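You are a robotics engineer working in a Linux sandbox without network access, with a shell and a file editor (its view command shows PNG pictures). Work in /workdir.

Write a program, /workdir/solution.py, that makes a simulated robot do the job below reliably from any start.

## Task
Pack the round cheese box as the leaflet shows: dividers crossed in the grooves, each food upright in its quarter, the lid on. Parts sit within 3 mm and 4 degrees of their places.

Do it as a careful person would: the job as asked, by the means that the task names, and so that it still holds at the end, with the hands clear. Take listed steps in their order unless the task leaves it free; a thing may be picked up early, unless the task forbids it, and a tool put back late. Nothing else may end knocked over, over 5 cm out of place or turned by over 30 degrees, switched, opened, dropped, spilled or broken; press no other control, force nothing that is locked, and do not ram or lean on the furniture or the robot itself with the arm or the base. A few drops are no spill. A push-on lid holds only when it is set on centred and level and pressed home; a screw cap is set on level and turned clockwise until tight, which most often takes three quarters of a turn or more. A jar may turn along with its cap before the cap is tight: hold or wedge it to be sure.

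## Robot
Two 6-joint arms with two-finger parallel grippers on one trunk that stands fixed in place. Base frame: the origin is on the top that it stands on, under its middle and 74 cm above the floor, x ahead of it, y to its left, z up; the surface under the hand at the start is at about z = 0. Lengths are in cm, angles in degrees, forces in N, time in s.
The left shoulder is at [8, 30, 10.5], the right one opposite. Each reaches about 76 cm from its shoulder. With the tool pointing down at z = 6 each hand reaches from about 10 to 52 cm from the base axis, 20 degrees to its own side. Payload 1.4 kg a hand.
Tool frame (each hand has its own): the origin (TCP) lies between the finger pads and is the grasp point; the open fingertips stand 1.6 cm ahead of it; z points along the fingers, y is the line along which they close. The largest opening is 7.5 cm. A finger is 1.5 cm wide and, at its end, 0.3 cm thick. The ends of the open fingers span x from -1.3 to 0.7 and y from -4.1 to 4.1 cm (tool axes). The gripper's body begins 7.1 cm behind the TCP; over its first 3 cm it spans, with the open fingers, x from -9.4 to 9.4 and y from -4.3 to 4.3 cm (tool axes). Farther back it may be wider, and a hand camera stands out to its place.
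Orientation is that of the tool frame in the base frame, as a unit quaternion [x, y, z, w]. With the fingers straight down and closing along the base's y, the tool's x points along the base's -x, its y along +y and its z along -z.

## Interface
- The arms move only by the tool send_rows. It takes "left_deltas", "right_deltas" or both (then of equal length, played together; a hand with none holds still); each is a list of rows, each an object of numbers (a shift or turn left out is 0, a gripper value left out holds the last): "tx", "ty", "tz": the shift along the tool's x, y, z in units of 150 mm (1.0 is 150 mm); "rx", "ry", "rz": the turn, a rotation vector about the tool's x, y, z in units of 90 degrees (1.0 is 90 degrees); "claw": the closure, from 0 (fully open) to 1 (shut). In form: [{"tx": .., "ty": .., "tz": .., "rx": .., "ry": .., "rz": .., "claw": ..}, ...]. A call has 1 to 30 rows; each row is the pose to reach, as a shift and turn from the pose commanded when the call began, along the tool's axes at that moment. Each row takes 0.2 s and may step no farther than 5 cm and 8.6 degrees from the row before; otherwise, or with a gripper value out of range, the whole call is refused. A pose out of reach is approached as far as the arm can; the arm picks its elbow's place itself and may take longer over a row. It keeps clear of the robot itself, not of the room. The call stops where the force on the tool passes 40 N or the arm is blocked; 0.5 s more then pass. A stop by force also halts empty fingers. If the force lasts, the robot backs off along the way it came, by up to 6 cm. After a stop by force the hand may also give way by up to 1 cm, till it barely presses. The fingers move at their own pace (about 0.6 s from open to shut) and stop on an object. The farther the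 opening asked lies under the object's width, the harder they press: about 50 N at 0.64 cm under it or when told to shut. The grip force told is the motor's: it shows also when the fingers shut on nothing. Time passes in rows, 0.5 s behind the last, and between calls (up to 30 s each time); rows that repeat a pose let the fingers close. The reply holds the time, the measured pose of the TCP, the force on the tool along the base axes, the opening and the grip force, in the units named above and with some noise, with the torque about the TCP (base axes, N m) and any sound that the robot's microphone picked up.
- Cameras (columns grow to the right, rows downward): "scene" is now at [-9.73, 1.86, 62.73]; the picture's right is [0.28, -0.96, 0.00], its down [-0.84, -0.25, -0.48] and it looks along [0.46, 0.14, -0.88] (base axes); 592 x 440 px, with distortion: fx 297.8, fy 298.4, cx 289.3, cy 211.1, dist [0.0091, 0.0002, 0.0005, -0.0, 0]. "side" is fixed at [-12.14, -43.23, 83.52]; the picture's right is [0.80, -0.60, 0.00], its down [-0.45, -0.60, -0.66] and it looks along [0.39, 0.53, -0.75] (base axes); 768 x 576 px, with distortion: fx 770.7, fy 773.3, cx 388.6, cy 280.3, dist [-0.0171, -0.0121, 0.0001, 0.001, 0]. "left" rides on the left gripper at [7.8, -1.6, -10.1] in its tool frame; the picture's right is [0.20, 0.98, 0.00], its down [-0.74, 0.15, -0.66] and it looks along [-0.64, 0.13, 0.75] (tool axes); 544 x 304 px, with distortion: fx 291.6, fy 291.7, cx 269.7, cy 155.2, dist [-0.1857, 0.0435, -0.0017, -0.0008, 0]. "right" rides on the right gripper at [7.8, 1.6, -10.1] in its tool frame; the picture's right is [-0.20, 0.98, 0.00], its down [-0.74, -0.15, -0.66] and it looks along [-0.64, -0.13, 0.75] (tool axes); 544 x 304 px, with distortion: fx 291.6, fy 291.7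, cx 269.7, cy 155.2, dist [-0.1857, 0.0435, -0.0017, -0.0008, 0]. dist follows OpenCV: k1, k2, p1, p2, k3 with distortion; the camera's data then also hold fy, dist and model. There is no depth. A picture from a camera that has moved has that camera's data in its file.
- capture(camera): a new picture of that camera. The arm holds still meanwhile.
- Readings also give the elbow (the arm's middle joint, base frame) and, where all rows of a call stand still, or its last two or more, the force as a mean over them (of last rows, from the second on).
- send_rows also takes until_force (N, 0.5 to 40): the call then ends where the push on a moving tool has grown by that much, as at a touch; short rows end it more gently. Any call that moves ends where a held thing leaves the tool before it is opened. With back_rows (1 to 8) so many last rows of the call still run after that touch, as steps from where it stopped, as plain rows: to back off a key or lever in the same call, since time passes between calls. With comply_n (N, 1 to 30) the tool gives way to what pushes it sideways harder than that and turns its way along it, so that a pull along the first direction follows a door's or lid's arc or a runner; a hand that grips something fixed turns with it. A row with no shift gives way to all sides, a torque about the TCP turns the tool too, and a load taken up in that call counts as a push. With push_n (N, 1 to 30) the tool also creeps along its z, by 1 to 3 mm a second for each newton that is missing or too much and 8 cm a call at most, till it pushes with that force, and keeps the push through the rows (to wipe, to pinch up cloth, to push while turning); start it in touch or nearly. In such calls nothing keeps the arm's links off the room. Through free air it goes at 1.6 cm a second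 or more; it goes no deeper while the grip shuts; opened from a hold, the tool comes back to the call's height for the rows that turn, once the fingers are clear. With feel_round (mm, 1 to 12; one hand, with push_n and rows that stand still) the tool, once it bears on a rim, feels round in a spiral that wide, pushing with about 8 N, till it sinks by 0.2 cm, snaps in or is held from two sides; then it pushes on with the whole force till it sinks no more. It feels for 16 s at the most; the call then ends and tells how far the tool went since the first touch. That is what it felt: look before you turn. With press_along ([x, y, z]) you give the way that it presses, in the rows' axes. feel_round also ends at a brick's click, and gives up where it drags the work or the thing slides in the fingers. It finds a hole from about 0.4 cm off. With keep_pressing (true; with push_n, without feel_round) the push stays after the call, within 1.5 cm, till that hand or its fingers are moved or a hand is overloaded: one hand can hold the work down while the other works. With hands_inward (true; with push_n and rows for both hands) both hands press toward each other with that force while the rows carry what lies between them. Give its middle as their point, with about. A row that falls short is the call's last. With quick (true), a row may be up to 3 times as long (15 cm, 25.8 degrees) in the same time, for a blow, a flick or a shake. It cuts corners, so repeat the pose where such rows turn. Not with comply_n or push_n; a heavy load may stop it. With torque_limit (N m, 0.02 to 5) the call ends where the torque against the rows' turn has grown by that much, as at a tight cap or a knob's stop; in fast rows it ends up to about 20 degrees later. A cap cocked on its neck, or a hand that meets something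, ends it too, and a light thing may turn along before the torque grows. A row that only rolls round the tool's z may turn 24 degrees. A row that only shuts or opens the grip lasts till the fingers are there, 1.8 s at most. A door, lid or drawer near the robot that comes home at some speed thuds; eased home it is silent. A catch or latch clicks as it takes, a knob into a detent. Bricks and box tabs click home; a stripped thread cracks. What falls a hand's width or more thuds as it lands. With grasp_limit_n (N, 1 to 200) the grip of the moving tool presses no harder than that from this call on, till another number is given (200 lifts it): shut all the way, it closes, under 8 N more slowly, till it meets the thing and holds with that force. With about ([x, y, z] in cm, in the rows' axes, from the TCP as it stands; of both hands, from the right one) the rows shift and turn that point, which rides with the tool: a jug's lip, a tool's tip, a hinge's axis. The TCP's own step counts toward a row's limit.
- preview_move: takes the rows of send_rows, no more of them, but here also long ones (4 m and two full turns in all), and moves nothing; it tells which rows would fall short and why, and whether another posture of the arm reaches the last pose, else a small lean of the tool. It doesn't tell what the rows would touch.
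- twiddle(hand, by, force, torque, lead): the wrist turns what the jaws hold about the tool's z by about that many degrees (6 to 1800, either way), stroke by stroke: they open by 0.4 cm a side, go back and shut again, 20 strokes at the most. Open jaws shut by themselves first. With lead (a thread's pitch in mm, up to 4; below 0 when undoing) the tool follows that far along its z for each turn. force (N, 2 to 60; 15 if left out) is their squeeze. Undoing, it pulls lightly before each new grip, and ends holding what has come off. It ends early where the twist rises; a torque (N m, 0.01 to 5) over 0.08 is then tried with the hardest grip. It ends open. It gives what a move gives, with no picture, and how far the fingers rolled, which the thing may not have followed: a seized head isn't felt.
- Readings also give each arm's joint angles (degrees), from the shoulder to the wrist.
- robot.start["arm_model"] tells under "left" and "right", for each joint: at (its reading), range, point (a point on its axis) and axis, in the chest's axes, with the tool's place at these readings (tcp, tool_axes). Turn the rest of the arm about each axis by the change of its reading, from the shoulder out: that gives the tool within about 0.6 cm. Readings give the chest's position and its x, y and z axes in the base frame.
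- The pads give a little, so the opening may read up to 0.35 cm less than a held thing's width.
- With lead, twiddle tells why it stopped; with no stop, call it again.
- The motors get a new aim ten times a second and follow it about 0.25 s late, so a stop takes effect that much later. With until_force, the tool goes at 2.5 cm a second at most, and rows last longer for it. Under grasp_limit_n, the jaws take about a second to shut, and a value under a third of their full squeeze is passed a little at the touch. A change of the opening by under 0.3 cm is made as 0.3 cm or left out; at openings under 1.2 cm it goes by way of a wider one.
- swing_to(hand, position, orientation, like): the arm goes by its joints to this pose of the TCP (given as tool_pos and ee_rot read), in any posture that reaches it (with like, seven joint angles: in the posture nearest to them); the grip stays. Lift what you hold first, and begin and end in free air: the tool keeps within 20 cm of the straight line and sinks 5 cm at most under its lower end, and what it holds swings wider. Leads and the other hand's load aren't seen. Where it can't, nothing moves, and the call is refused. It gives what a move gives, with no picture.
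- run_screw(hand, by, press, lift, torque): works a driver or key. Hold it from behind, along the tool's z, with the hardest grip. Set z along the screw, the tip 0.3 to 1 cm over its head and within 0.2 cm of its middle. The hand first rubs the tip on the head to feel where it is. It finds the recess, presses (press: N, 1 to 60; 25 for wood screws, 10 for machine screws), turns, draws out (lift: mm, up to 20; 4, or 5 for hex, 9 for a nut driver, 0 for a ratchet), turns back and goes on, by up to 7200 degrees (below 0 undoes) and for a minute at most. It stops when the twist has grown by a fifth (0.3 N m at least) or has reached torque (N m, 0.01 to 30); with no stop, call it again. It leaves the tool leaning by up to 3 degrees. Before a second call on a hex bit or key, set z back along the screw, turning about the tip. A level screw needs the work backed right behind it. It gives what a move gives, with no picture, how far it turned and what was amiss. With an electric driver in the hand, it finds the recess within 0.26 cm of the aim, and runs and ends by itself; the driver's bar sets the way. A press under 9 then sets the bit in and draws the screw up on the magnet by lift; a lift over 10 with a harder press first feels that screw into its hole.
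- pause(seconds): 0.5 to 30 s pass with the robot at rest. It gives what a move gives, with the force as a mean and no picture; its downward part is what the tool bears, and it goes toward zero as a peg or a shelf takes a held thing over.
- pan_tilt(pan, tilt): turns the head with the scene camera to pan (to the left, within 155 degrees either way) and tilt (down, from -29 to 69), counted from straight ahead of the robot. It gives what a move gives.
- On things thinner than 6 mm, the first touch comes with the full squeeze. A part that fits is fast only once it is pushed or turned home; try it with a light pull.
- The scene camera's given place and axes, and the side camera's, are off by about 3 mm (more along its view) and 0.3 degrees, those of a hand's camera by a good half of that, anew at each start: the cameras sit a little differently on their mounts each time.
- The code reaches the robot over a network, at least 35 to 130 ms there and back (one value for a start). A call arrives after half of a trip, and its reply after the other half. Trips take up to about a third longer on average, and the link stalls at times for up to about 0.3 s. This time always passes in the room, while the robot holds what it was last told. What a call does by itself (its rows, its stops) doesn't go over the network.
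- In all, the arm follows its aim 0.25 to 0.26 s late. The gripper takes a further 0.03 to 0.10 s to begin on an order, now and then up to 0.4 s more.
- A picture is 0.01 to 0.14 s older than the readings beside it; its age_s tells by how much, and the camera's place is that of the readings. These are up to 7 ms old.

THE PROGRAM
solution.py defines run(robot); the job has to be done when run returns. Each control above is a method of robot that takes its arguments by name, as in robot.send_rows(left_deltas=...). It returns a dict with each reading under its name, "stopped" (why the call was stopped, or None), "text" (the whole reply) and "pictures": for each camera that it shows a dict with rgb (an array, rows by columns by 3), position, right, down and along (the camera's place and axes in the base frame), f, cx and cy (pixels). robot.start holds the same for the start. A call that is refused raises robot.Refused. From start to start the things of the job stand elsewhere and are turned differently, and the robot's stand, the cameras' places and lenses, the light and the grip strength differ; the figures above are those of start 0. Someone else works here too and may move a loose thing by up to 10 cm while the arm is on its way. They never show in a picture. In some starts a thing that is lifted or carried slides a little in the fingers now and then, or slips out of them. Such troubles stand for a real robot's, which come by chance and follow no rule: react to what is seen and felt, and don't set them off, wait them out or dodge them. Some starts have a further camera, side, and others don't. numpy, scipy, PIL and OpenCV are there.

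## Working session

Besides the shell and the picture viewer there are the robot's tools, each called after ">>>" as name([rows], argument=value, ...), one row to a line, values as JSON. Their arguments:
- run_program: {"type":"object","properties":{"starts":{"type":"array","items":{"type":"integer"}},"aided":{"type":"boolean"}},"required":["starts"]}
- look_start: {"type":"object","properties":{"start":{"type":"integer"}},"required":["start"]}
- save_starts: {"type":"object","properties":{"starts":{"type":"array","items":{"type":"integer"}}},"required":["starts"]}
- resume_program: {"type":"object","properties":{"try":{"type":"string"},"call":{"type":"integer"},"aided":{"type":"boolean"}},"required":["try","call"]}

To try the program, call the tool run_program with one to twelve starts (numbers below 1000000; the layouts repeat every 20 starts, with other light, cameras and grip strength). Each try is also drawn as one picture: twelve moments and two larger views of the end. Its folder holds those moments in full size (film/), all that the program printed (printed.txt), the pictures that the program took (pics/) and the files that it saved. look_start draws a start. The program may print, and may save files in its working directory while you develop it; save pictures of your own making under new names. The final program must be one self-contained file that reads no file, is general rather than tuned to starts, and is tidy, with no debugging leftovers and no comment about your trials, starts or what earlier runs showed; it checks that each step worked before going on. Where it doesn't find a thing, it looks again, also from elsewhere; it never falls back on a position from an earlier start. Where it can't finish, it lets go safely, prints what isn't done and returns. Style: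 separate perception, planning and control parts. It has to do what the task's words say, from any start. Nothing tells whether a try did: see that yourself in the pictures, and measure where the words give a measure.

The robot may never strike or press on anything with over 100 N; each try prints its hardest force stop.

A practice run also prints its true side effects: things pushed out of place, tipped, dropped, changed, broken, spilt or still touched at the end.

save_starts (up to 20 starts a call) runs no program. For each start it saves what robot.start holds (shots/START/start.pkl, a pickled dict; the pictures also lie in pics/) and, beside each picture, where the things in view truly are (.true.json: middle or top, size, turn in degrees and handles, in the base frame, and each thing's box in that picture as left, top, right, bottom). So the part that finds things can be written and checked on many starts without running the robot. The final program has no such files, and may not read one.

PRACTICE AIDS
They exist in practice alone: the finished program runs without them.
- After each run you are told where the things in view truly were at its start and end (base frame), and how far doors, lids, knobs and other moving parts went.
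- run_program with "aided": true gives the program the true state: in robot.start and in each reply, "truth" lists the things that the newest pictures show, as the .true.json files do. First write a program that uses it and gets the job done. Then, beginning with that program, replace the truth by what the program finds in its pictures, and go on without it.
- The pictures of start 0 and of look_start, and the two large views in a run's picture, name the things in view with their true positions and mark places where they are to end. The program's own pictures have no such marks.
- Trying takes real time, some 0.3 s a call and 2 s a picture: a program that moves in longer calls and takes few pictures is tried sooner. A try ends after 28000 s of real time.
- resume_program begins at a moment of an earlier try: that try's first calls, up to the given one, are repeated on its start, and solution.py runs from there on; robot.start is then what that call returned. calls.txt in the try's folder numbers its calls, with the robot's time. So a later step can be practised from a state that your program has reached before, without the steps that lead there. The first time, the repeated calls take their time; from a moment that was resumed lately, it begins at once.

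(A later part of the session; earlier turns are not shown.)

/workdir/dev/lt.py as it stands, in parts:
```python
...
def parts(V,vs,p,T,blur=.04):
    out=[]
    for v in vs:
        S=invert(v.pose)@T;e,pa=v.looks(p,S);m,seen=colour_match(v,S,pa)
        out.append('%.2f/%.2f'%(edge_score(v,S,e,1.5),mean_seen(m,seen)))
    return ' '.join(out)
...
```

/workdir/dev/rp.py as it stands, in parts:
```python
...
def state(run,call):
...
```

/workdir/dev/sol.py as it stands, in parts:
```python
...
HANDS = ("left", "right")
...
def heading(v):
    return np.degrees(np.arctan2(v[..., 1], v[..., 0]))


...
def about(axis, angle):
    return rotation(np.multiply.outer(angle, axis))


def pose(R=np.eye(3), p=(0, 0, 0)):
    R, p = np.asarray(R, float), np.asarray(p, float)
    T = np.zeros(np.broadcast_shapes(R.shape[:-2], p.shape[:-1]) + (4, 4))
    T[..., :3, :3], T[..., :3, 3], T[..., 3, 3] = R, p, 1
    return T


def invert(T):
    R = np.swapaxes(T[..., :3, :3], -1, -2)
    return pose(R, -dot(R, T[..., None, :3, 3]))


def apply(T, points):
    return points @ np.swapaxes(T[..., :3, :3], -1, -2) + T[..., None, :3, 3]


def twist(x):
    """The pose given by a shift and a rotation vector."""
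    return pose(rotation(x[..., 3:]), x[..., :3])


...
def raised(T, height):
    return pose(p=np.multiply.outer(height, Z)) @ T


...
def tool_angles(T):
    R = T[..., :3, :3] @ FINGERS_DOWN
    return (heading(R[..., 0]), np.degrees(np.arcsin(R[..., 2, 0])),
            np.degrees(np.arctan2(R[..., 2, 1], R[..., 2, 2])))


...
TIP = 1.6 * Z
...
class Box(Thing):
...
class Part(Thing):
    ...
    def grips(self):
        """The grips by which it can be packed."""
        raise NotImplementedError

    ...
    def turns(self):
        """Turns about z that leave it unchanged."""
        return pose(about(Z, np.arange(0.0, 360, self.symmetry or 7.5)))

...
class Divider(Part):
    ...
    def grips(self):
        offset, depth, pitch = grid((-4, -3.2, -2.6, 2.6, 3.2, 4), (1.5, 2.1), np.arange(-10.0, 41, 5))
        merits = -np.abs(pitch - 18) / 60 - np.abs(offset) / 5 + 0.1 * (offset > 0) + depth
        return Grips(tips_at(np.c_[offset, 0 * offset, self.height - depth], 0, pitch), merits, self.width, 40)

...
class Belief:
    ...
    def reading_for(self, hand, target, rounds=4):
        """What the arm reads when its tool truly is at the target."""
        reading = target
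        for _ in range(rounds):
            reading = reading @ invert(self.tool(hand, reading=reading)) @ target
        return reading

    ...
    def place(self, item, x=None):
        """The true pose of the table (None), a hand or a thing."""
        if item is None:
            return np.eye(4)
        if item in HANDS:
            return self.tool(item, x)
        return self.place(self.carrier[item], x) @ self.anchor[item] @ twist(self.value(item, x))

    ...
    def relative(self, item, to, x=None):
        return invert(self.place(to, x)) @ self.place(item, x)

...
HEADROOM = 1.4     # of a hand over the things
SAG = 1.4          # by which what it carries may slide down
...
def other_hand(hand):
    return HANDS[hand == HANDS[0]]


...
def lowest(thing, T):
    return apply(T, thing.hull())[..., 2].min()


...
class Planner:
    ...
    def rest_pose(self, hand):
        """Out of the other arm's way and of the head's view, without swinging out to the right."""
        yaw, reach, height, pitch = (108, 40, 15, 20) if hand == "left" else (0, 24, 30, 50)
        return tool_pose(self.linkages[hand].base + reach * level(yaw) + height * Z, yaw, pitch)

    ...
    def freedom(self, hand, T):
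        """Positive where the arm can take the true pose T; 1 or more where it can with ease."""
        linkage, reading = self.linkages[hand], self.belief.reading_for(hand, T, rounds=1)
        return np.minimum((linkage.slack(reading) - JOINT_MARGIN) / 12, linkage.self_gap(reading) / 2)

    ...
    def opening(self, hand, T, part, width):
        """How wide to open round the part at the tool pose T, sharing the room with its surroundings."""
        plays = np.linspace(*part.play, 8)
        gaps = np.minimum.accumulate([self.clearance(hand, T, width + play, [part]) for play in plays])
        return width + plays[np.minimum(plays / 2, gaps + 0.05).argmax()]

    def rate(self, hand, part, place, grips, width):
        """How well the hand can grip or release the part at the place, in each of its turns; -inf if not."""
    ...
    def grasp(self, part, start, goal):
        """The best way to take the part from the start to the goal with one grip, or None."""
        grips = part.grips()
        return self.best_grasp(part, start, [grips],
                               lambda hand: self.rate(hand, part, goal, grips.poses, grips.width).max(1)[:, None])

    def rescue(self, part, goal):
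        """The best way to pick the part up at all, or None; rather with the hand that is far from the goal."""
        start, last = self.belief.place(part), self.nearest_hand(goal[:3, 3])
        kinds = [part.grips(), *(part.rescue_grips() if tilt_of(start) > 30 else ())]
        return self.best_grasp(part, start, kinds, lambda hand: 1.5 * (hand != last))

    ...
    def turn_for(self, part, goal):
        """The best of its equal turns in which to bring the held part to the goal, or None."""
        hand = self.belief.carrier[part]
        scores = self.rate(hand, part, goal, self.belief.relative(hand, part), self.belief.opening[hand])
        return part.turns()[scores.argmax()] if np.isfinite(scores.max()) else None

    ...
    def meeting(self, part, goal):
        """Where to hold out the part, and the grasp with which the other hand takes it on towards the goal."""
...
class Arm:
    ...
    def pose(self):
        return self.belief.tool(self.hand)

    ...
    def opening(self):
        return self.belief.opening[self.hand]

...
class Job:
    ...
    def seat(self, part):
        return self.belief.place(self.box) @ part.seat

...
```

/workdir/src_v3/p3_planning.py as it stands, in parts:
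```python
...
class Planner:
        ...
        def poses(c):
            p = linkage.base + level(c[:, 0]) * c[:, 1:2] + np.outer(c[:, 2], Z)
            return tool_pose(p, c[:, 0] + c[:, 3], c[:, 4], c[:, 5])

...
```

```bash
cd /workdir/dev; cat > fm.py <<'E'
"feasibility map: for box places, the best freedom of each hand at each part's seat"
import sys,numpy as np,sol
from sol import *
from rp import state
job,_=state('041_start289',54);B,P=job.belief,job.planner
yaw=float(sys.argv[1])
def put(x,y,yaw): B.put(job.box,pose(about(Z,yaw),(x,y,0)),np.full(6,.01))
for t in (job.lid,*job.foods,job.dividers[1]): B.lost.add(t)
B.trays=[];B.racks=[]
def fr(hand,part):
    g=part.grips();place=job.seat(part);sc=P.rate(hand,part,place,g.poses,g.width)
    T=place@part.turns()@g.poses[:,None];L=raised(T,Box.height+HEADROOM+SAG-lowest(part,place))
    f=np.minimum(P.freedom(hand,T),P.freedom(hand,L));ok=np.isfinite(sc)
    return f[ok].max() if ok.any() else -1
ys=np.arange(26,-1,-2.)
for part in job.dividers:
    print(part.name,'yaw',yaw,'  (left/right best freedom x10)');print('x\\y '+' '.join('%5d'%y for y in ys))
    for x in np.arange(44,16,-2.):
        row=[]
        for y in ys:
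            put(x,y,yaw);row.append('/'.join('%2d'%min(10*f,19) if f>0 else ' -' for f in (fr(h,part) for h in HANDS)))
        print('%3d'%x,' '.join(row))
E
time python fm.py -100
```

```text
divider with its notch up yaw -100.0   (left/right best freedom x10)
x\y    26    24    22    20    18    16    14    12    10     8     6     4     2     0
 44  3/ -  3/ -  2/ -  2/ -  3/ 0  5/ 8  6/14  7/19  8/19 10/19 11/19 11/19 12/19 11/19
 42  5/ -  4/ -  4/ -  4/ 0  6/ 9  7/15  9/19 10/19 11/19 13/19 14/19 15/19 15/19 16/19
 40  6/ -  5/ -  6/ 0  6/ 9  8/15  9/19 11/19 12/19 14/19 15/19 17/19 18/19 18/19 19/19
 38  7/ -  6/ -  7/ 8  8/15  9/19 11/19 13/19 14/19 16/19 18/19 19/19 19/19 19/19 19/19
 36  8/ -  7/ 6  8/14  9/19 11/19 13/19 14/19 16/19 18/19 19/19 19/19 19/19 19/19 19/19
 34  8/ 3  8/12  8/19 10/19 12/19 14/19 16/19 17/19 19/19 19/19 19/19 19/19 19/19 19/19
 32  8/ 9  8/17  9/19 11/19 13/19 15/19 17/19 19/19 19/19 19/19 19/19 19/19 19/19 19/19
 30  8/14  8/19  9/19 11/19 14/19 16/19 18/19 19/19 19/19 19/19 19/19 19/19 19/19 19/19
 28  7/18  8/19 10/19 12/19 14/19 17/19 19/19 19/19 19/19 19/19 19/19 19/19 19/19 19/19
 26  7/19  8/19 10/19 12/19 15/19 17/19 19/19 19/19 19/19 19/19 19/19 19/19 19/19 19/19
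 24  6/19  7/19  9/19 12/19 15/19 18/19 19/19 19/19 19/19 19/19 19/19 19/19 19/19 19/19
 22  5/19  7/19  9/19 12/19 15/19 18/19 19/19 19/19 19/19 19/19 19/19 19/19 19/19 19/19
 20  4/19  6/19  9/19 12/19 15/19 19/19 19/19 19/19 19/19 19/19 19/19 19/19 19/19 19/19
 18  3/19  5/19  8/19 11/19 15/19 19/19 19/19 19/19 19/19 19/19 19/19 19/19 19/19 19/19
divider with its notch down yaw -100.0   (left/right best freedom x10)
x\y    26    24    22    20    18    16    14    12    10     8     6     4     2     0
 44 19/ - 19/ - 19/ - 19/ - 19/ - 19/ - 19/ - 19/ - 19/ - 19/ 5 19/14 19/19 19/19 19/19
 42 19/ - 19/ - 19/ - 19/ - 19/ - 19/ - 19/ - 19/ - 19/ - 19/10 19/17 19/19 19/19 19/19
 40 19/ - 19/ - 19/ - 19/ - 19/ - 19/ - 19/ - 19/ - 19/ 4 19/13 19/17 19/19 19/19 19/19
 38 19/ - 19/ - 19/ - 19/ - 19/ - 19/ - 19/ - 19/ - 19/ 7 19/13 19/17 19/19 19/19 19/19
 36 19/ - 19/ - 19/ - 19/ - 19/ - 19/ - 19/ - 19/ - 19/ 8 19/13 19/17 19/19 19/19 19/19
 34 19/ - 19/ - 19/ - 19/ - 19/ - 19/ - 19/ - 19/ 2 19/ 8 19/14 19/17 19/19 19/19 19/19
 32 19/ - 19/ - 19/ - 19/ - 19/ - 19/ - 19/ - 19/ 3 19/10 19/14 19/17 19/19 19/19 19/19
 30 19/ - 19/ - 19/ - 19/ - 19/ - 19/ - 19/ - 19/ 3 19/ 9 19/13 19/16 19/19 19/19 19/19
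 28 19/ - 19/ - 19/ - 19/ - 19/ - 19/ - 19/ - 19/ 4 19/ 9 19/12 19/15 19/18 19/19 19/19
 26 19/ - 19/ - 19/ - 19/ - 19/ - 19/ - 19/ - 19/ 4 19/ 8 19/11 19/14 19/16 19/18 19/19
 24 16/ - 17/ - 19/ - 19/ - 19/ - 19/ - 19/ - 19/ 3 19/ 7 19/10 19/12 19/15 19/17 19/18
 22 12/ - 13/ - 17/ - 19/ - 19/ - 19/ - 19/ - 19/ 2 19/ 6 19/ 9 19/11 19/13 19/15 19/17
 20  8/ -  9/ - 12/ - 16/ - 19/ - 19/ - 19/ - 19/ 1 19/ 5 19/ 8 19/10 19/12 19/14 19/15
 18  5/ -  7/ -  9/ - 12/ - 17/ - 19/ - 19/ - 19/ 0 19/ 4 19/ 6 19/ 9 19/10 19/12 19/13
real	0m50.445s
user	0m57.046s
sys	0m0.626s
```

```bash
cd /workdir/dev; cat > ch.py <<'E'
"planning chains for a part, with the box moved: hands and kinds of grips until it can be seated"
import sys,numpy as np,sol,time
from sol import *
from rp import state
run,call,k=sys.argv[1],int(sys.argv[2]),int(sys.argv[3]);n=int(sys.argv[4])
rng=np.random.default_rng(int(sys.argv[5]) if len(sys.argv)>5 else 1)
for i in range(n):
    job,_=state(run,call);B,P=job.belief,job.planner;part=job.parts[k]
    T=B.place(job.box);a=rng.uniform(0,np.pi);r=rng.uniform(2,10);d=r*np.array([np.cos(a),np.sin(a)*.7,0])
    T=pose(about(Z,heading(T[:,0])+rng.uniform(-3,3)),T[:3,3]+d);B.put(job.box,T,np.full(6,.01))
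    out=[];t0=time.process_time();seat=job.seat(part)
    def hold(g,tool):
        noise=twist(rng.normal(0,(.1,0,.1,0,1,0)))
        B.reading[g.hand]=B.reading_for(g.hand,tool);B.opening[g.hand]=g.kind.width
        B.put(part,invert(g.grip@noise),np.full(6,.01),g.hand)
        o=other_hand(g.hand);B.reading[o]=B.reading_for(o,P.rest_pose(o));B.opening[o]=7.5
        tip=apply(g.grip,TIP[None])[0];out.append('%s(%.1f,%.1f,p%.0f)'%(g.hand[0],tip[0],tip[2],tool_angles(g.grip)[1]))
    o=B.place(part);g=P.grasp(part,o,seat) or P.rescue(part,seat)
    hold(g,raised(o@g.turn@g.grip,8))
    try:
        for j in range(7):
            if P.turn_for(part,seat) is not None: out.append('SEAT');break
            offer,g=P.meeting(part,seat);giver=B.carrier[part]
            hold(g,offer@B.relative(part,giver)@g.turn@g.grip)
    except Setback as e: out.append('NONE')
    print('%.1f %.1f y%.0f'%(*T[:2,3],heading(T[:,0])),' '.join(out),'cpu%.1f'%(time.process_time()-t0),flush=True)
E
time python ch.py 041_start289 54 1 20; nproc
```

```text
31.1 18.3 y-102 r(2.6,2.3,p20) l(6.0,2.2,p90) r(2.6,2.1,p-20) l(-2.6,2.3,p40) SEAT cpu5.7
33.6 13.3 y-97 r(-2.6,2.3,p40) l(6.0,2.2,p80) r(-2.6,2.3,p40) SEAT cpu2.9
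39.1 14.2 y-98 r(2.6,2.3,p20) l(6.0,2.2,p90) r(6.0,2.2,p50) l(-2.6,2.3,p35) SEAT cpu4.3
38.8 12.0 y-97 r(-4.0,2.3,p40) l(-4.0,2.9,p40) SEAT cpu1.5
29.5 13.5 y-100 r(2.6,2.3,p20) l(6.0,2.2,p90) r(6.0,2.2,p50) l(-3.2,2.3,p30) SEAT cpu4.3
33.3 16.5 y-100 r(2.6,2.3,p20) l(6.0,2.2,p90) r(6.0,2.2,p50) l(-2.6,2.3,p30) SEAT cpu4.3
31.3 17.4 y-101 r(2.6,2.3,p20) l(6.0,2.2,p90) r(6.0,2.2,p50) l(-2.6,2.3,p35) SEAT cpu4.3
33.3 14.9 y-100 r(2.6,2.3,p20) l(6.0,2.2,p90) r(6.0,2.2,p50) l(-2.6,2.3,p35) SEAT cpu4.3
34.3 17.0 y-99 r(2.6,2.3,p20) l(6.0,2.2,p90) r(6.0,2.2,p50) l(-2.6,2.3,p30) SEAT cpu4.3
34.8 11.9 y-101 r(2.6,2.3,p20) l(6.0,2.2,p90) r(6.0,2.2,p-50) l(-3.2,2.3,p25) SEAT cpu4.3
32.2 13.0 y-102 r(2.6,2.3,p20) l(6.0,2.2,p90) r(2.6,2.1,p-20) l(-2.6,2.3,p35) SEAT cpu5.7
30.7 13.0 y-98 r(-2.6,2.3,p35) l(6.0,2.2,p80) r(-2.6,2.3,p40) SEAT cpu3.0
33.0 16.1 y-97 r(2.6,2.3,p20) l(6.0,2.2,p90) r(6.0,2.2,p50) l(-3.2,2.3,p30) SEAT cpu4.5
29.5 17.3 y-101 r(2.6,2.3,p20) l(6.0,2.2,p90) r(2.6,2.1,p-15) l(-3.2,2.3,p35) SEAT cpu5.9
31.5 13.2 y-98 r(-2.6,2.3,p40) SEAT cpu0.2
32.5 15.4 y-99 r(2.6,2.3,p20) l(6.0,2.2,p90) r(6.0,2.2,p50) l(-2.6,2.3,p35) SEAT cpu4.5
32.7 14.5 y-98 r(2.6,2.3,p20) l(6.0,2.2,p90) r(3.2,2.1,p-20) l(-2.6,2.3,p35) SEAT cpu5.9
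32.5 15.2 y-98 r(2.6,2.3,p20) l(6.0,2.2,p90) r(6.0,2.2,p50) l(-2.6,2.3,p30) SEAT cpu4.4
28.1 12.7 y-102 r(3.2,2.9,p40) l(6.0,2.2,p80) r(3.2,2.9,p40) SEAT cpu2.9
26.0 16.1 y-101 r(2.6,2.3,p20) l(6.0,2.2,p90) r(3.2,2.1,p-15) l(-2.6,2.3,p40) SEAT cpu5.7
2
real	1m23.442s
user	1m21.075s
sys	0m2.271s
```

```bash
cd /workdir/runs; for f in 0[23]*/dev.txt 04*/dev.txt; do if grep -q "> pass_on [AB]" $f; then echo "$(dirname $f) $(grep -c SABOT $f) $(grep -E '> (pass_on|take) [AB]|SETBACK' $f | sed -E 's/^ *> take ([AB]) (.)[a-z]* \[([-0-9.]+) [-0-9.]+ ([-0-9.]+)\]y([-0-9.]+) p([-0-9.]+).*/\1\2(\3,y\5,p\6)/; s/^ *> pass_on.*/>/; s/^ *SETBACK.*/!/' | tr '\n' ' ' | cut -c1-260)"; fi; done 2>/dev/null | head -50
```

```text
020_start102 2 Ar(-3.15,y0.0,p20.0) ! Bl(-3.52,y0.0,p35.0) ! Br(1.37,y10.0,p0.0) ! ! Br(1.37,y10.0,p0.0) > Bl(2.79,y0.0,p15.0) 
020_start105 2 Ar(-3.01,y0.0,p15.0) ! Ar(2.47,y140.0,p0.0) > Al(2.79,y0.0,p15.0) Br(-3.52,y0.0,p35.0) ! Br(1.60,y180.0,p-0.0) ! Br(2.05,y-0.0,p-20.0) > ! > ! > ! > ! > ! > ! > ! > ! > ! > ! > ! 
020_start108 2 Ar(-3.15,y0.0,p20.0) ! Al(2.19,y0.0,p15.0) Br(-3.75,y0.0,p20.0) ! Br(1.67,y170.8,p4.1) ! Br(1.78,y170.1,p1.4) > Bl(-4.92,y0.0,p35.0) 
020_start109 1 Ar(-3.15,y0.0,p20.0) ! > ! > ! > ! > ! > ! > ! > ! > ! > ! > ! > ! > ! > ! ! 
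020_start110 2 Ar(-3.28,y0.0,p25.0) ! Ar(1.60,y180.0,p-0.0) > Al(-5.03,y0.0,p40.0) Br(-3.75,y0.0,p20.0) ! Bl(2.32,y0.0,p10.0) 
021_start104 2 Ar(-3.28,y0.0,p25.0) ! Ar(-2.06,y20.0,p0.0) > Al(-4.00,y0.0,p30.0) Bl(-3.52,y0.0,p35.0) ! Br(1.47,y-9.6,p2.7) > Bl(-4.80,y0.0,p30.0) 
021_start105 2 Ar(1.92,y0.0,p25.0) ! Ar(0.73,y40.0,p0.0) > Al(-4.92,y0.0,p35.0) Bl(-3.63,y0.0,p40.0) ! Bl(-3.63,y0.0,p40.0) 
021_start108 2 Ar(1.92,y0.0,p25.0) ! Al(2.32,y0.0,p10.0) Br(-3.15,y0.0,p20.0) ! Br(1.60,y0.0,p0.0) > ! Br(1.60,y0.0,p0.0) > Bl(-3.88,y0.0,p25.0) 
021_start111 1 Al(-3.15,y0.0,p20.0) ! Ar(-1.83,y10.0,p0.0) ! Ar(-1.83,y10.0,p0.0) ! Ar(1.37,y10.0,p0.0) ! Ar(1.37,y10.0,p0.0) ! Ar(1.37,y10.0,p0.0) ! Ar(-2.06,y20.0,p0.0) ! Ar(-4.23,y10.0,p0.0) ! Ar(1.60,y0.0,p0.0) ! Ar(-1.83,y10.0,p0.0) ! Ar(3.77,y10.0,p0.0) ! Ar(1.80,y-0.0
021_start112 2 Al(2.32,y0.0,p10.0) ! Ar(-3.52,y-0.0,p-35.0) > Al(2.65,y0.0,p20.0) Bl(2.19,y0.0,p15.0) ! Bl(1.57,y-0.0,p-40.0) > Br(-3.40,y0.0,p30.0) > ! > Bl(1.57,y-0.0,p-40.0) > ! > Br(-3.52,y0.0,p35.0) ! ! ! ! ! ! ! ! ! ! ! ! 
021_start116 2 Ar(1.80,y0.0,p30.0) ! Ar(0.93,y-30.0,p0.0) > Al(3.86,y0.0,p5.0) Br(-3.40,y0.0,p30.0) ! Br(-6.46,y-20.0,p0.0) > Bl(2.79,y0.0,p15.0) 
022_start111 2 Al(-3.15,y0.0,p20.0) ! ! Ar(6.50,y0.0,p0.0) > Al(-3.15,y0.0,p20.0) Bl(-3.40,y0.0,p30.0) ! Bl(-3.88,y0.0,p25.0) 
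022_start112 2 Al(2.19,y0.0,p15.0) ! ! ! ! ! ! ! ! ! ! ! Al(2.19,y-0.0,p-15.0) > Ar(7.60,y180.0,p90.0) > Al(2.52,y0.0,p25.0) Br(2.05,y0.0,p20.0) > Bl(7.60,y180.0,p90.0) > ! Br(-1.78,y9.9,p1.4) > Bl(7.60,y180.0,p90.0) > Br(3.08,y-0.0,p-35.0) > Bl(2.60,y0.0,p0.0) ! > Br(7.60,y
022_start117 2 Ar(-3.15,y0.0,p20.0) ! ! Ar(6.27,y10.0,p0.0) ! Ar(3.54,y20.0,p0.0) ! Ar(3.54,y20.0,p0.0) ! Ar(-4.00,y0.0,p0.0) ! Ar(4.00,y0.0,p0.0) ! Ar(-3.75,y-0.0,p-20.0) > Al(1.68,y0.0,p35.0) Br(-3.40,y0.0,p30.0) ! Br(-1.60,y0.0,p0.0) ! Br(-1.42,y9.9,p1.4) ! Br(-1.60,y0.0,
022_start118 2 Al(2.05,y0.0,p20.0) ! Al(2.65,y0.0,p20.0) Bl(-3.15,y0.0,p20.0) ! Bl(1.14,y-20.0,p0.0) > Br(7.60,y180.0,p90.0) > Bl(2.65,y0.0,p20.0) 
022_start119 2 Al(2.19,y0.0,p15.0) ! Al(6.27,y10.0,p0.0) > Ar(-5.03,y0.0,p40.0) Bl(2.65,y0.0,p20.0) ! Bl(1.37,y10.0,p0.0) > Br(7.60,y0.0,p-90.0) > Bl(2.46,y0.0,p5.0) 
024_start175 0 Ar(1.80,y0.0,p30.0) Br(1.80,y0.0,p30.0) > Bl(7.60,y180.0,p90.0) > Br(7.23,y0.0,p-50.0) > Bl(-3.61,y0.0,p15.0) 
028_start185 0 Ar(1.92,y0.0,p25.0) > Al(7.60,y180.0,p90.0) > Ar(-3.15,y0.0,p20.0) Br(-3.52,y0.0,p35.0) 
031_start221 0 Ar(1.80,y0.0,p30.0) > Al(7.60,y180.0,p90.0) > Ar(-3.75,y0.0,p20.0) Bl(-3.52,y0.0,p35.0) > Br(-3.52,y0.0,p35.0) 
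031_start223 0 Ar(-3.28,y0.0,p25.0) Br(-3.52,y0.0,p35.0) ! > Bl(7.60,y180.0,p90.0) > Br(-4.12,y0.0,p35.0) 
```

```bash
cd /workdir; cmp solution.py solution_v65_final.py && echo same
```

```text
same
```

>>> run_program(starts=[312,313,314,315,316,317,318,319,320,321,322,323])

```text
start 312: the program ran to its end; ended at 434 s after 214 calls; force stops 0; side effects: none; picture: runs/044_start312/film.png
truly, at the start (base frame, cm): round cheese box middle [23.2, 29.5, 2.8], turned -85.0 degrees; notched divider middle [31.0, 2.9, 2.6], turned -88.0 degrees; notched divider middle [35.5, 3.1, 2.6], turned -88.0 degrees; waxed cheddar truckle middle [15.0, -2.7, 2.3], turned -88.0 degrees; cracker stack middle [14.6, 7.3, 2.5], turned -88.0 degrees; herb goat cheese middle [23.7, -2.4, 2.2], turned -88.0 degrees; fig chutney jar middle [23.3, 7.6, 2.6], turned -88.0 degrees; round box lid middle [23.1, 56.5, 2.4], turned -84.0 degrees; picnic cheese box leaflet middle [49.1, 30.0, 13.3], turned -90.0 degrees; picnic tray middle [24.3, 2.7, 1.0], turned -88.0 degrees; lid tray middle [23.1, 56.5, 0.6], turned -84.0 degrees
truly, at the end (base frame, cm): round cheese box middle [23.2, 29.5, 2.8], turned -85.0 degrees; notched divider middle [23.2, 29.5, 2.7], turned -85.0 degrees; notched divider middle [23.2, 29.5, 2.7], turned 5.0 degrees; waxed cheddar truckle middle [26.7, 26.5, 2.4], turned -53.0 degrees; cracker stack middle [26.1, 32.9, 2.6], turned 26.0 degrees; herb goat cheese middle [19.7, 32.4, 2.3], turned -65.0 degrees; round box lid middle [23.2, 29.6, 6.4], turned -121.0 degrees; lid tray middle [23.1, 56.5, 0.6], turned -84.0 degrees; green napkin middle [12.9, 99.6, 2.0], its own corners [[3.5, 95.9, 0.1], [8.8, 106.7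, 0.1], [10.7, 103.2, 2.9], [22.3, 89.1, 0.1]], 25% lying open; picnic tray middle [24.3, 2.7, 1.0], turned -88.0 degrees

start 313: the program ran to its end; ended at 478 s after 229 calls; force stops 0; side effects: none; picture: runs/044_start313/film.png
truly, at the start (base frame, cm): round cheese box middle [22.2, 20.4, 2.8], turned -84.0 degrees; notched divider middle [29.2, -7.4, 2.6], turned -105.0 degrees; notched divider middle [33.6, -8.5, 2.6], turned -105.0 degrees; waxed cheddar truckle middle [12.3, -8.1, 2.3], turned -105.0 degrees; cracker stack middle [14.8, 1.6, 2.5], turned -105.0 degrees; herb goat cheese middle [20.7, -10.3, 2.2], turned -105.0 degrees; fig chutney jar middle [23.2, -0.6, 2.6], turned -105.0 degrees; round box lid middle [24.1, 46.4, 2.4], turned -87.0 degrees; picnic cheese box leaflet middle [50.5, 20.1, 13.3], turned -92.0 degrees; lid tray middle [24.1, 46.4, 0.6], turned -87.0 degrees; picnic tray middle [22.7, -5.7, 1.0], turned -105.0 degrees
truly, at the end (base frame, cm): round cheese box middle [22.2, 20.4, 2.8], turned -85.0 degrees; notched divider middle [22.2, 20.3, 2.7], turned -84.0 degrees; notched divider middle [22.2, 20.3, 2.7], turned 5.0 degrees; waxed cheddar truckle middle [25.7, 17.5, 2.4], turned -52.0 degrees; cracker stack middle [25.0, 23.8, 2.6], turned 16.0 degrees; herb goat cheese middle [18.5, 23.2, 2.3], turned -68.0 degrees; fig chutney jar middle [19.3, 16.9, 2.7], turned -117.0 degrees; round box lid middle [22.2, 20.5, 6.4], turned -149.0 degrees; green napkin middle [12.9, 89.6, 2.0], its own corners [[3.5, 85.9, 0.1], [8.8, 96.7, 0.1], [10.7, 93.2, 2.9], [22.3, 79.1, 0.1]], 25% lying open; picnic tray middle [22.7, -5.7, 1.0], turned -105.0 degrees; lid tray middle [24.1, 46.4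, 0.6], turned -87.0 degrees

start 314: the program ran to its end; ended at 453 s after 220 calls; force stops 0; side effects: none; picture: runs/044_start314/film.png
truly, at the start (base frame, cm): round cheese box middle [28.1, 14.9, 2.8], turned -97.0 degrees; notched divider middle [36.8, -10.5, 2.6], turned -90.0 degrees; notched divider middle [41.3, -10.5, 2.6], turned -90.0 degrees; waxed cheddar truckle middle [20.6, -15.5, 2.3], turned -90.0 degrees; cracker stack middle [20.6, -5.5, 2.5], turned -90.0 degrees; herb goat cheese middle [29.3, -15.5, 2.2], turned -90.0 degrees; fig chutney jar middle [29.3, -5.5, 2.6], turned -90.0 degrees; round box lid middle [28.2, 39.8, 2.4], turned -87.0 degrees; lid tray middle [28.2, 39.8, 0.6], turned -87.0 degrees; picnic cheese box leaflet middle [57.0, 13.6, 13.3], turned -88.0 degrees; picnic tray middle [30.1, -10.5, 1.0], turned -90.0 degrees
truly, at the end (base frame, cm): round cheese box middle [28.2, 14.9, 2.8], turned -97.0 degrees; notched divider middle [28.2, 14.8, 2.7], turned -97.0 degrees; notched divider middle [28.3, 14.8, 2.7], turned -7.0 degrees; waxed cheddar truckle middle [31.0, 11.3, 2.4], turned -66.0 degrees; cracker stack middle [31.8, 17.6, 2.6], turned 16.0 degrees; herb goat cheese middle [25.4, 18.5, 2.3], turned -80.0 degrees; fig chutney jar middle [24.6, 12.0, 2.7], turned -100.0 degrees; round box lid middle [28.1, 14.9, 6.4], turned -146.0 degrees; green napkin middle [17.9, 84.6, 2.0], its own corners [[8.5, 80.9, 0.1], [13.8, 91.7, 0.1], [15.7, 88.2, 2.9], [27.3, 74.1, 0.1]], 25% lying open; picnic tray middle [30.1, -10.5, 1.0], turned -90.0 degrees

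start 315: the program ran to its end; ended at 698 s after 351 calls; force stops 0; side effects: none; picture: runs/044_start315/film.png
truly, at the start (base frame, cm): round cheese box middle [33.4, 11.7, 2.8], turned -100.0 degrees; notched divider middle [40.5, -14.5, 2.6], turned -90.0 degrees; notched divider middle [45.0, -14.5, 2.6], turned -90.0 degrees; waxed cheddar truckle middle [24.3, -19.6, 2.3], turned -90.0 degrees; cracker stack middle [24.3, -9.6, 2.5], turned -90.0 degrees; herb goat cheese middle [33.0, -19.6, 2.2], turned -90.0 degrees; fig chutney jar middle [33.0, -9.6, 2.6], turned -90.0 degrees; round box lid middle [33.4, 36.6, 2.4], turned -95.0 degrees; lid tray middle [33.4, 36.6, 0.6], turned -95.0 degrees; picnic tray middle [33.8, -14.6, 1.0], turned -90.0 degrees; picnic cheese box leaflet middle [60.7, 10.5, 13.3], turned -86.0 degrees
truly, at the end (base frame, cm): round cheese box middle [33.4, 11.9, 2.8], turned -100.0 degrees; notched divider middle [33.5, 11.9, 2.7], turned -100.0 degrees; notched divider middle [33.5, 11.9, 2.7], turned 170.0 degrees; waxed cheddar truckle middle [36.1, 8.2, 2.4], turned -27.0 degrees; cracker stack middle [37.2, 14.5, 2.6], turned 6.0 degrees; herb goat cheese middle [30.9, 15.6, 2.3], turned -37.0 degrees; fig chutney jar middle [29.8, 9.4, 2.7], turned -84.0 degrees; round box lid middle [33.5, 12.0, 6.4], turned -140.0 degrees; picnic tray middle [33.7, -14.6, 1.0], turned -90.0 degrees; green napkin middle [22.9, 79.6, 2.0], its own corners [[13.5, 75.9, 0.1], [18.8, 86.7, 0.1], [20.7, 83.2, 2.9], [32.3, 69.1, 0.1]], 25% lying open
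Setback: the divider with its notch up can't be brought to its place

start 316: the program ran to its end; ended at 465 s after 228 calls; force stops 0; side effects: none; picture: runs/044_start316/film.png
truly, at the start (base frame, cm): round cheese box middle [31.2, 10.3, 2.8], turned -85.0 degrees; notched divider middle [39.8, -14.9, 2.6], turned -90.0 degrees; notched divider middle [44.3, -14.9, 2.6], turned -90.0 degrees; waxed cheddar truckle middle [23.6, -19.8, 2.3], turned -90.0 degrees; cracker stack middle [23.7, -9.8, 2.5], turned -90.0 degrees; herb goat cheese middle [32.3, -19.8, 2.2], turned -90.0 degrees; fig chutney jar middle [32.4, -9.8, 2.6], turned -90.0 degrees; round box lid middle [35.1, 35.5, 2.4], turned -90.0 degrees; lid tray middle [35.1, 35.5, 0.6], turned -90.0 degrees; picnic tray middle [33.1, -14.8, 1.0], turned -90.0 degrees; picnic cheese box leaflet middle [59.9, 9.7, 13.3], turned -90.0 degrees
truly, at the end (base frame, cm): round cheese box middle [31.2, 10.3, 2.8], turned -85.0 degrees; notched divider middle [31.2, 10.4, 2.7], turned -85.0 degrees; notched divider middle [31.3, 10.3, 2.7], turned -175.0 degrees; waxed cheddar truckle middle [34.6, 7.5, 2.4], turned -81.0 degrees; cracker stack middle [34.1, 14.0, 2.6], turned 26.0 degrees; herb goat cheese middle [27.6, 13.3, 2.3], turned -56.0 degrees; fig chutney jar middle [28.2, 6.9, 2.7], turned -77.0 degrees; round box lid middle [31.3, 10.3, 6.4], turned -134.0 degrees; green napkin middle [22.9, 79.6, 2.0], its own corners [[13.5, 75.9, 0.1], [18.8, 86.7, 0.1], [20.7, 83.2, 2.9], [32.3, 69.1, 0.1]], 25% lying open; picnic tray middle [33.1, -14.8, 1.0], turned -90.0 degrees

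start 317: the program ran to its end; ended at 487 s after 229 calls; force stops 0; side effects: none; picture: runs/044_start317/film.png
truly, at the start (base frame, cm): round cheese box middle [31.0, 10.8, 2.8], turned -88.0 degrees; notched divider middle [40.7, -17.6, 2.6], turned -94.0 degrees; notched divider middle [45.2, -17.8, 2.6], turned -94.0 degrees; waxed cheddar truckle middle [24.2, -21.5, 2.3], turned -94.0 degrees; cracker stack middle [24.9, -11.5, 2.5], turned -94.0 degrees; herb goat cheese middle [32.9, -22.1, 2.2], turned -94.0 degrees; fig chutney jar middle [33.5, -12.1, 2.6], turned -94.0 degrees; round box lid middle [33.7, 34.3, 2.4], turned -96.0 degrees; lid tray middle [33.7, 34.3, 0.6], turned -96.0 degrees; picnic tray middle [34.0, -17.1, 1.0], turned -94.0 degrees; picnic cheese box leaflet middle [61.0, 8.8, 13.3], turned -94.0 degrees
truly, at the end (base frame, cm): round cheese box middle [31.1, 10.8, 2.8], turned -88.0 degrees; notched divider middle [31.0, 10.9, 2.7], turned -88.0 degrees; notched divider middle [31.0, 10.9, 2.7], turned -178.0 degrees; waxed cheddar truckle middle [34.3, 7.7, 2.4], turned -87.0 degrees; cracker stack middle [34.1, 14.2, 2.6], turned 19.0 degrees; herb goat cheese middle [27.6, 13.9, 2.3], turned -25.0 degrees; fig chutney jar middle [28.0, 7.5, 2.7], turned -85.0 degrees; round box lid middle [31.1, 10.9, 6.4], turned -139.0 degrees; picnic tray middle [34.0, -17.1, 1.0], turned -94.0 degrees; green napkin middle [22.9, 79.6, 2.0], its own corners [[13.5, 75.9, 0.1], [18.8, 86.7, 0.1], [20.7, 83.2, 2.9], [32.3, 69.1, 0.1]], 25% lying open

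start 318: the program ran to its end; ended at 478 s after 254 calls; force stops 0; side effects: none; picture: runs/044_start318/film.png
truly, at the start (base frame, cm): round cheese box middle [27.3, 20.9, 2.8], turned -101.0 degrees; notched divider middle [34.9, -4.4, 2.6], turned -89.0 degrees; notched divider middle [39.4, -4.3, 2.6], turned -89.0 degrees; waxed cheddar truckle middle [18.8, -9.8, 2.3], turned -89.0 degrees; cracker stack middle [18.6, 0.2, 2.5], turned -89.0 degrees; herb goat cheese middle [27.5, -9.6, 2.2], turned -89.0 degrees; fig chutney jar middle [27.3, 0.4, 2.6], turned -89.0 degrees; round box lid middle [28.9, 47.3, 2.4], turned -88.0 degrees; picnic cheese box leaflet middle [55.2, 19.8, 13.3], turned -90.0 degrees; lid tray middle [28.9, 47.3, 0.6], turned -88.0 degrees; picnic tray middle [28.2, -4.6, 1.0], turned -89.0 degrees
truly, at the end (base frame, cm): round cheese box middle [27.3, 20.9, 2.8], turned -101.0 degrees; notched divider middle [27.3, 20.9, 2.7], turned -101.0 degrees; notched divider middle [27.4, 20.9, 2.7], turned -11.0 degrees; waxed cheddar truckle middle [29.8, 17.2, 2.4], turned -80.0 degrees; cracker stack middle [31.1, 23.4, 2.6], turned 10.0 degrees; herb goat cheese middle [24.8, 24.8, 2.3], turned -82.0 degrees; fig chutney jar middle [23.5, 18.3, 2.7], turned 3.0 degrees; round box lid middle [27.3, 21.0, 6.4], turned -142.0 degrees; green napkin middle [17.9, 89.6, 2.0], its own corners [[8.5, 85.9, 0.1], [13.8, 96.7, 0.1], [15.7, 93.2, 2.9], [27.3, 79.1, 0.1]], 25% lying open; picnic tray middle [28.2, -4.6, 1.0], turned -89.0 degrees; lid tray middle [28.9, 47.3, 0.6], turned -88.0 degrees

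start 319: the program ran to its end; ended at 464 s after 241 calls; force stops 0; side effects: none; picture: runs/044_start319/film.png
truly, at the start (base frame, cm): round cheese box middle [25.5, 29.5, 2.8], turned -95.0 degrees; notched divider middle [35.7, 6.5, 2.6], turned -91.0 degrees; notched divider middle [40.1, 6.4, 2.6], turned -91.0 degrees; waxed cheddar truckle middle [19.3, 1.9, 2.3], turned -91.0 degrees; cracker stack middle [19.6, 11.9, 2.5], turned -91.0 degrees; herb goat cheese middle [28.0, 1.7, 2.2], turned -91.0 degrees; fig chutney jar middle [28.3, 11.7, 2.6], turned -91.0 degrees; round box lid middle [28.5, 55.3, 2.4], turned -98.0 degrees; picnic cheese box leaflet middle [57.1, 31.4, 13.3], turned -88.0 degrees; picnic tray middle [29.0, 6.7, 1.0], turned -91.0 degrees; lid tray middle [28.5, 55.3, 0.6], turned -98.0 degrees
truly, at the end (base frame, cm): round cheese box middle [25.5, 29.5, 2.8], turned -95.0 degrees; notched divider middle [25.4, 29.5, 2.7], turned 85.0 degrees; notched divider middle [25.4, 29.5, 2.7], turned -5.0 degrees; waxed cheddar truckle middle [28.3, 25.9, 2.4], turned -77.0 degrees; cracker stack middle [29.0, 32.4, 2.6], turned 0.0 degrees; herb goat cheese middle [22.5, 33.1, 2.3], turned -92.0 degrees; fig chutney jar middle [21.9, 26.5, 2.7], turned -9.0 degrees; round box lid middle [25.5, 29.5, 6.4], turned -158.0 degrees; lid tray middle [28.5, 55.3, 0.6], turned -98.0 degrees; green napkin middle [17.9, 99.6, 2.0], its own corners [[8.5, 95.9, 0.1], [13.8, 106.7, 0.1], [15.7, 103.2, 2.9], [27.3, 89.1, 0.1]], 25% lying open
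Setback: the left hand was stopped: stopped in row 9 (left hand): the held thing left the tool; the commanded pose is now the measured one

start 320: the program ran to its end; ended at 537 s after 256 calls; force stops 0; side effects: none; picture: runs/044_start320/film.png
truly, at the start (base frame, cm): round cheese box middle [28.3, 14.6, 2.8], turned -62.0 degrees; notched divider middle [35.5, -11.7, 2.6], turned -90.0 degrees; notched divider middle [40.0, -11.7, 2.6], turned -90.0 degrees; waxed cheddar truckle middle [19.3, -16.6, 2.3], turned -90.0 degrees; cracker stack middle [19.3, -6.6, 2.5], turned -90.0 degrees; herb goat cheese middle [28.0, -16.6, 2.2], turned -90.0 degrees; fig chutney jar middle [28.0, -6.6, 2.6], turned -90.0 degrees; round box lid middle [29.3, 42.5, 2.4], turned -91.0 degrees; lid tray middle [29.3, 42.5, 0.6], turned -91.0 degrees; picnic cheese box leaflet middle [56.8, 14.6, 13.3], turned -93.0 degrees; picnic tray middle [28.8, -11.6, 1.0], turned -90.0 degrees
truly, at the end (base frame, cm): round cheese box middle [28.3, 14.6, 2.8], turned -63.0 degrees; notched divider middle [28.4, 14.7, 2.7], turned -63.0 degrees; notched divider middle [28.4, 14.7, 2.7], turned -152.0 degrees; waxed cheddar truckle middle [32.6, 13.4, 2.4], turned -37.0 degrees; cracker stack middle [29.7, 19.1, 2.6], turned -129.0 degrees; herb goat cheese middle [24.0, 16.1, 2.3], turned -43.0 degrees; fig chutney jar middle [26.9, 10.3, 2.7], turned -65.0 degrees; round box lid middle [28.2, 14.7, 6.4], turned -148.0 degrees; green napkin middle [17.9, 84.6, 2.0], its own corners [[8.5, 80.9, 0.1], [13.8, 91.7, 0.1], [15.7, 88.2, 2.9], [27.3, 74.1, 0.1]], 25% lying open; picnic tray middle [28.8, -11.6, 1.0], turned -90.0 degrees

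start 321: the program ran to its end; ended at 507 s after 241 calls; force stops 0; side effects: none; picture: runs/044_start321/film.png
truly, at the start (base frame, cm): round cheese box middle [31.4, 9.9, 2.8], turned -83.0 degrees; notched divider middle [39.0, -14.5, 2.6], turned -74.0 degrees; notched divider middle [43.3, -13.3, 2.6], turned -74.0 degrees; waxed cheddar truckle middle [24.9, -23.9, 2.3], turned -74.0 degrees; cracker stack middle [22.1, -14.3, 2.5], turned -74.0 degrees; herb goat cheese middle [33.2, -21.4, 2.2], turned -74.0 degrees; fig chutney jar middle [30.4, -11.8, 2.6], turned -74.0 degrees; round box lid middle [34.7, 37.0, 2.4], turned -89.0 degrees; lid tray middle [34.7, 37.0, 0.6], turned -89.0 degrees; picnic tray middle [32.6, -16.4, 1.0], turned -74.0 degrees; picnic cheese box leaflet middle [61.4, 10.8, 13.3], turned -93.0 degrees
truly, at the end (base frame, cm): round cheese box middle [31.4, 9.9, 2.8], turned -83.0 degrees; notched divider middle [31.4, 9.9, 2.7], turned -83.0 degrees; notched divider middle [31.4, 9.9, 2.7], turned 7.0 degrees; waxed cheddar truckle middle [35.0, 7.0, 2.4], turned -53.0 degrees; cracker stack middle [34.2, 13.5, 2.6], turned -19.0 degrees; herb goat cheese middle [27.8, 12.7, 2.3], turned -3.0 degrees; fig chutney jar middle [28.5, 6.2, 2.7], turned -57.0 degrees; round box lid middle [31.4, 9.9, 6.4], turned -137.0 degrees; picnic tray middle [32.6, -16.4, 1.0], turned -74.0 degrees; green napkin middle [22.9, 79.6, 2.0], its own corners [[13.5, 75.9, 0.1], [18.8, 86.7, 0.1], [20.7, 83.2, 2.9], [32.3, 69.1, 0.1]], 25% lying open

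start 322: the program ran to its end; ended at 590 s after 268 calls; force stops 0; side effects: none; picture: runs/044_start322/film.png
truly, at the start (base frame, cm): round cheese box middle [27.7, 15.6, 2.8], turned -87.0 degrees; notched divider middle [35.5, -12.6, 2.6], turned -89.0 degrees; notched divider middle [40.0, -12.5, 2.6], turned -89.0 degrees; waxed cheddar truckle middle [19.4, -17.8, 2.3], turned -89.0 degrees; cracker stack middle [19.3, -7.8, 2.5], turned -89.0 degrees; herb goat cheese middle [28.1, -17.7, 2.2], turned -89.0 degrees; fig chutney jar middle [28.0, -7.7, 2.6], turned -89.0 degrees; round box lid middle [28.6, 40.5, 2.4], turned -93.0 degrees; lid tray middle [28.6, 40.5, 0.6], turned -93.0 degrees; picnic cheese box leaflet middle [54.8, 13.1, 13.3], turned -91.0 degrees; picnic tray middle [28.8, -12.6, 1.0], turned -89.0 degrees
truly, at the end (base frame, cm): round cheese box middle [27.7, 15.7, 2.8], turned -87.0 degrees; notched divider middle [27.8, 15.7, 2.7], turned -87.0 degrees; notched divider middle [27.8, 15.6, 2.7], turned 3.0 degrees; waxed cheddar truckle middle [31.2, 12.6, 2.4], turned -5.0 degrees; cracker stack middle [30.8, 19.1, 2.6], turned 29.0 degrees; herb goat cheese middle [24.3, 18.6, 2.3], turned -36.0 degrees; fig chutney jar middle [24.6, 12.2, 2.7], turned -87.0 degrees; round box lid middle [27.7, 15.8, 6.4], turned -151.0 degrees; green napkin middle [17.9, 84.6, 2.0], its own corners [[8.5, 80.9, 0.1], [13.8, 91.7, 0.1], [15.7, 88.2, 2.9], [27.3, 74.1, 0.1]], 25% lying open; picnic tray middle [28.7, -12.7, 1.0], turned -89.0 degrees

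start 323: the program ran to its end; ended at 742 s after 336 calls; force stops 0; side effects: none; picture: runs/044_start323/film.png
truly, at the start (base frame, cm): round cheese box middle [30.7, 10.2, 2.8], turned -94.0 degrees; notched divider middle [39.7, -17.1, 2.6], turned -91.0 degrees; notched divider middle [44.2, -17.2, 2.6], turned -91.0 degrees; waxed cheddar truckle middle [23.4, -21.8, 2.3], turned -91.0 degrees; cracker stack middle [23.6, -11.8, 2.5], turned -91.0 degrees; herb goat cheese middle [32.1, -22.0, 2.2], turned -91.0 degrees; fig chutney jar middle [32.3, -12.0, 2.6], turned -91.0 degrees; round box lid middle [33.1, 34.8, 2.4], turned -88.0 degrees; lid tray middle [33.1, 34.8, 0.6], turned -88.0 degrees; picnic tray middle [33.0, -17.0, 1.0], turned -91.0 degrees; picnic cheese box leaflet middle [59.8, 11.6, 13.3], turned -90.0 degrees
truly, at the end (base frame, cm): round cheese box middle [30.7, 10.2, 2.8], turned -94.0 degrees; notched divider middle [30.7, 10.2, 2.7], turned -94.0 degrees; notched divider middle [30.8, 10.2, 2.7], turned 176.0 degrees; waxed cheddar truckle middle [33.8, 6.7, 2.4], turned -152.0 degrees; cracker stack middle [34.2, 13.2, 2.6], turned -39.0 degrees; herb goat cheese middle [27.8, 13.6, 2.3], turned -26.0 degrees; fig chutney jar middle [27.3, 7.2, 2.7], turned -85.0 degrees; round box lid middle [30.9, 10.2, 6.4], turned -152.0 degrees; picnic tray middle [33.0, -17.0, 1.0], turned -91.0 degrees; green napkin middle [22.9, 79.6, 2.0], its own corners [[13.5, 75.9, 0.1], [18.8, 86.7, 0.1], [20.7, 83.2, 2.9], [32.3, 69.1, 0.1]], 25% lying open
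Setback: the crackers has been moved
Setback: the right hand was stopped: stopped in row 9 (right hand): the held thing left the tool; the commanded pose is now the measured one
Setback: the left hand was stopped: stopped in row 6 (left hand): the held thing left the tool; the commanded pose is now the measured one
```

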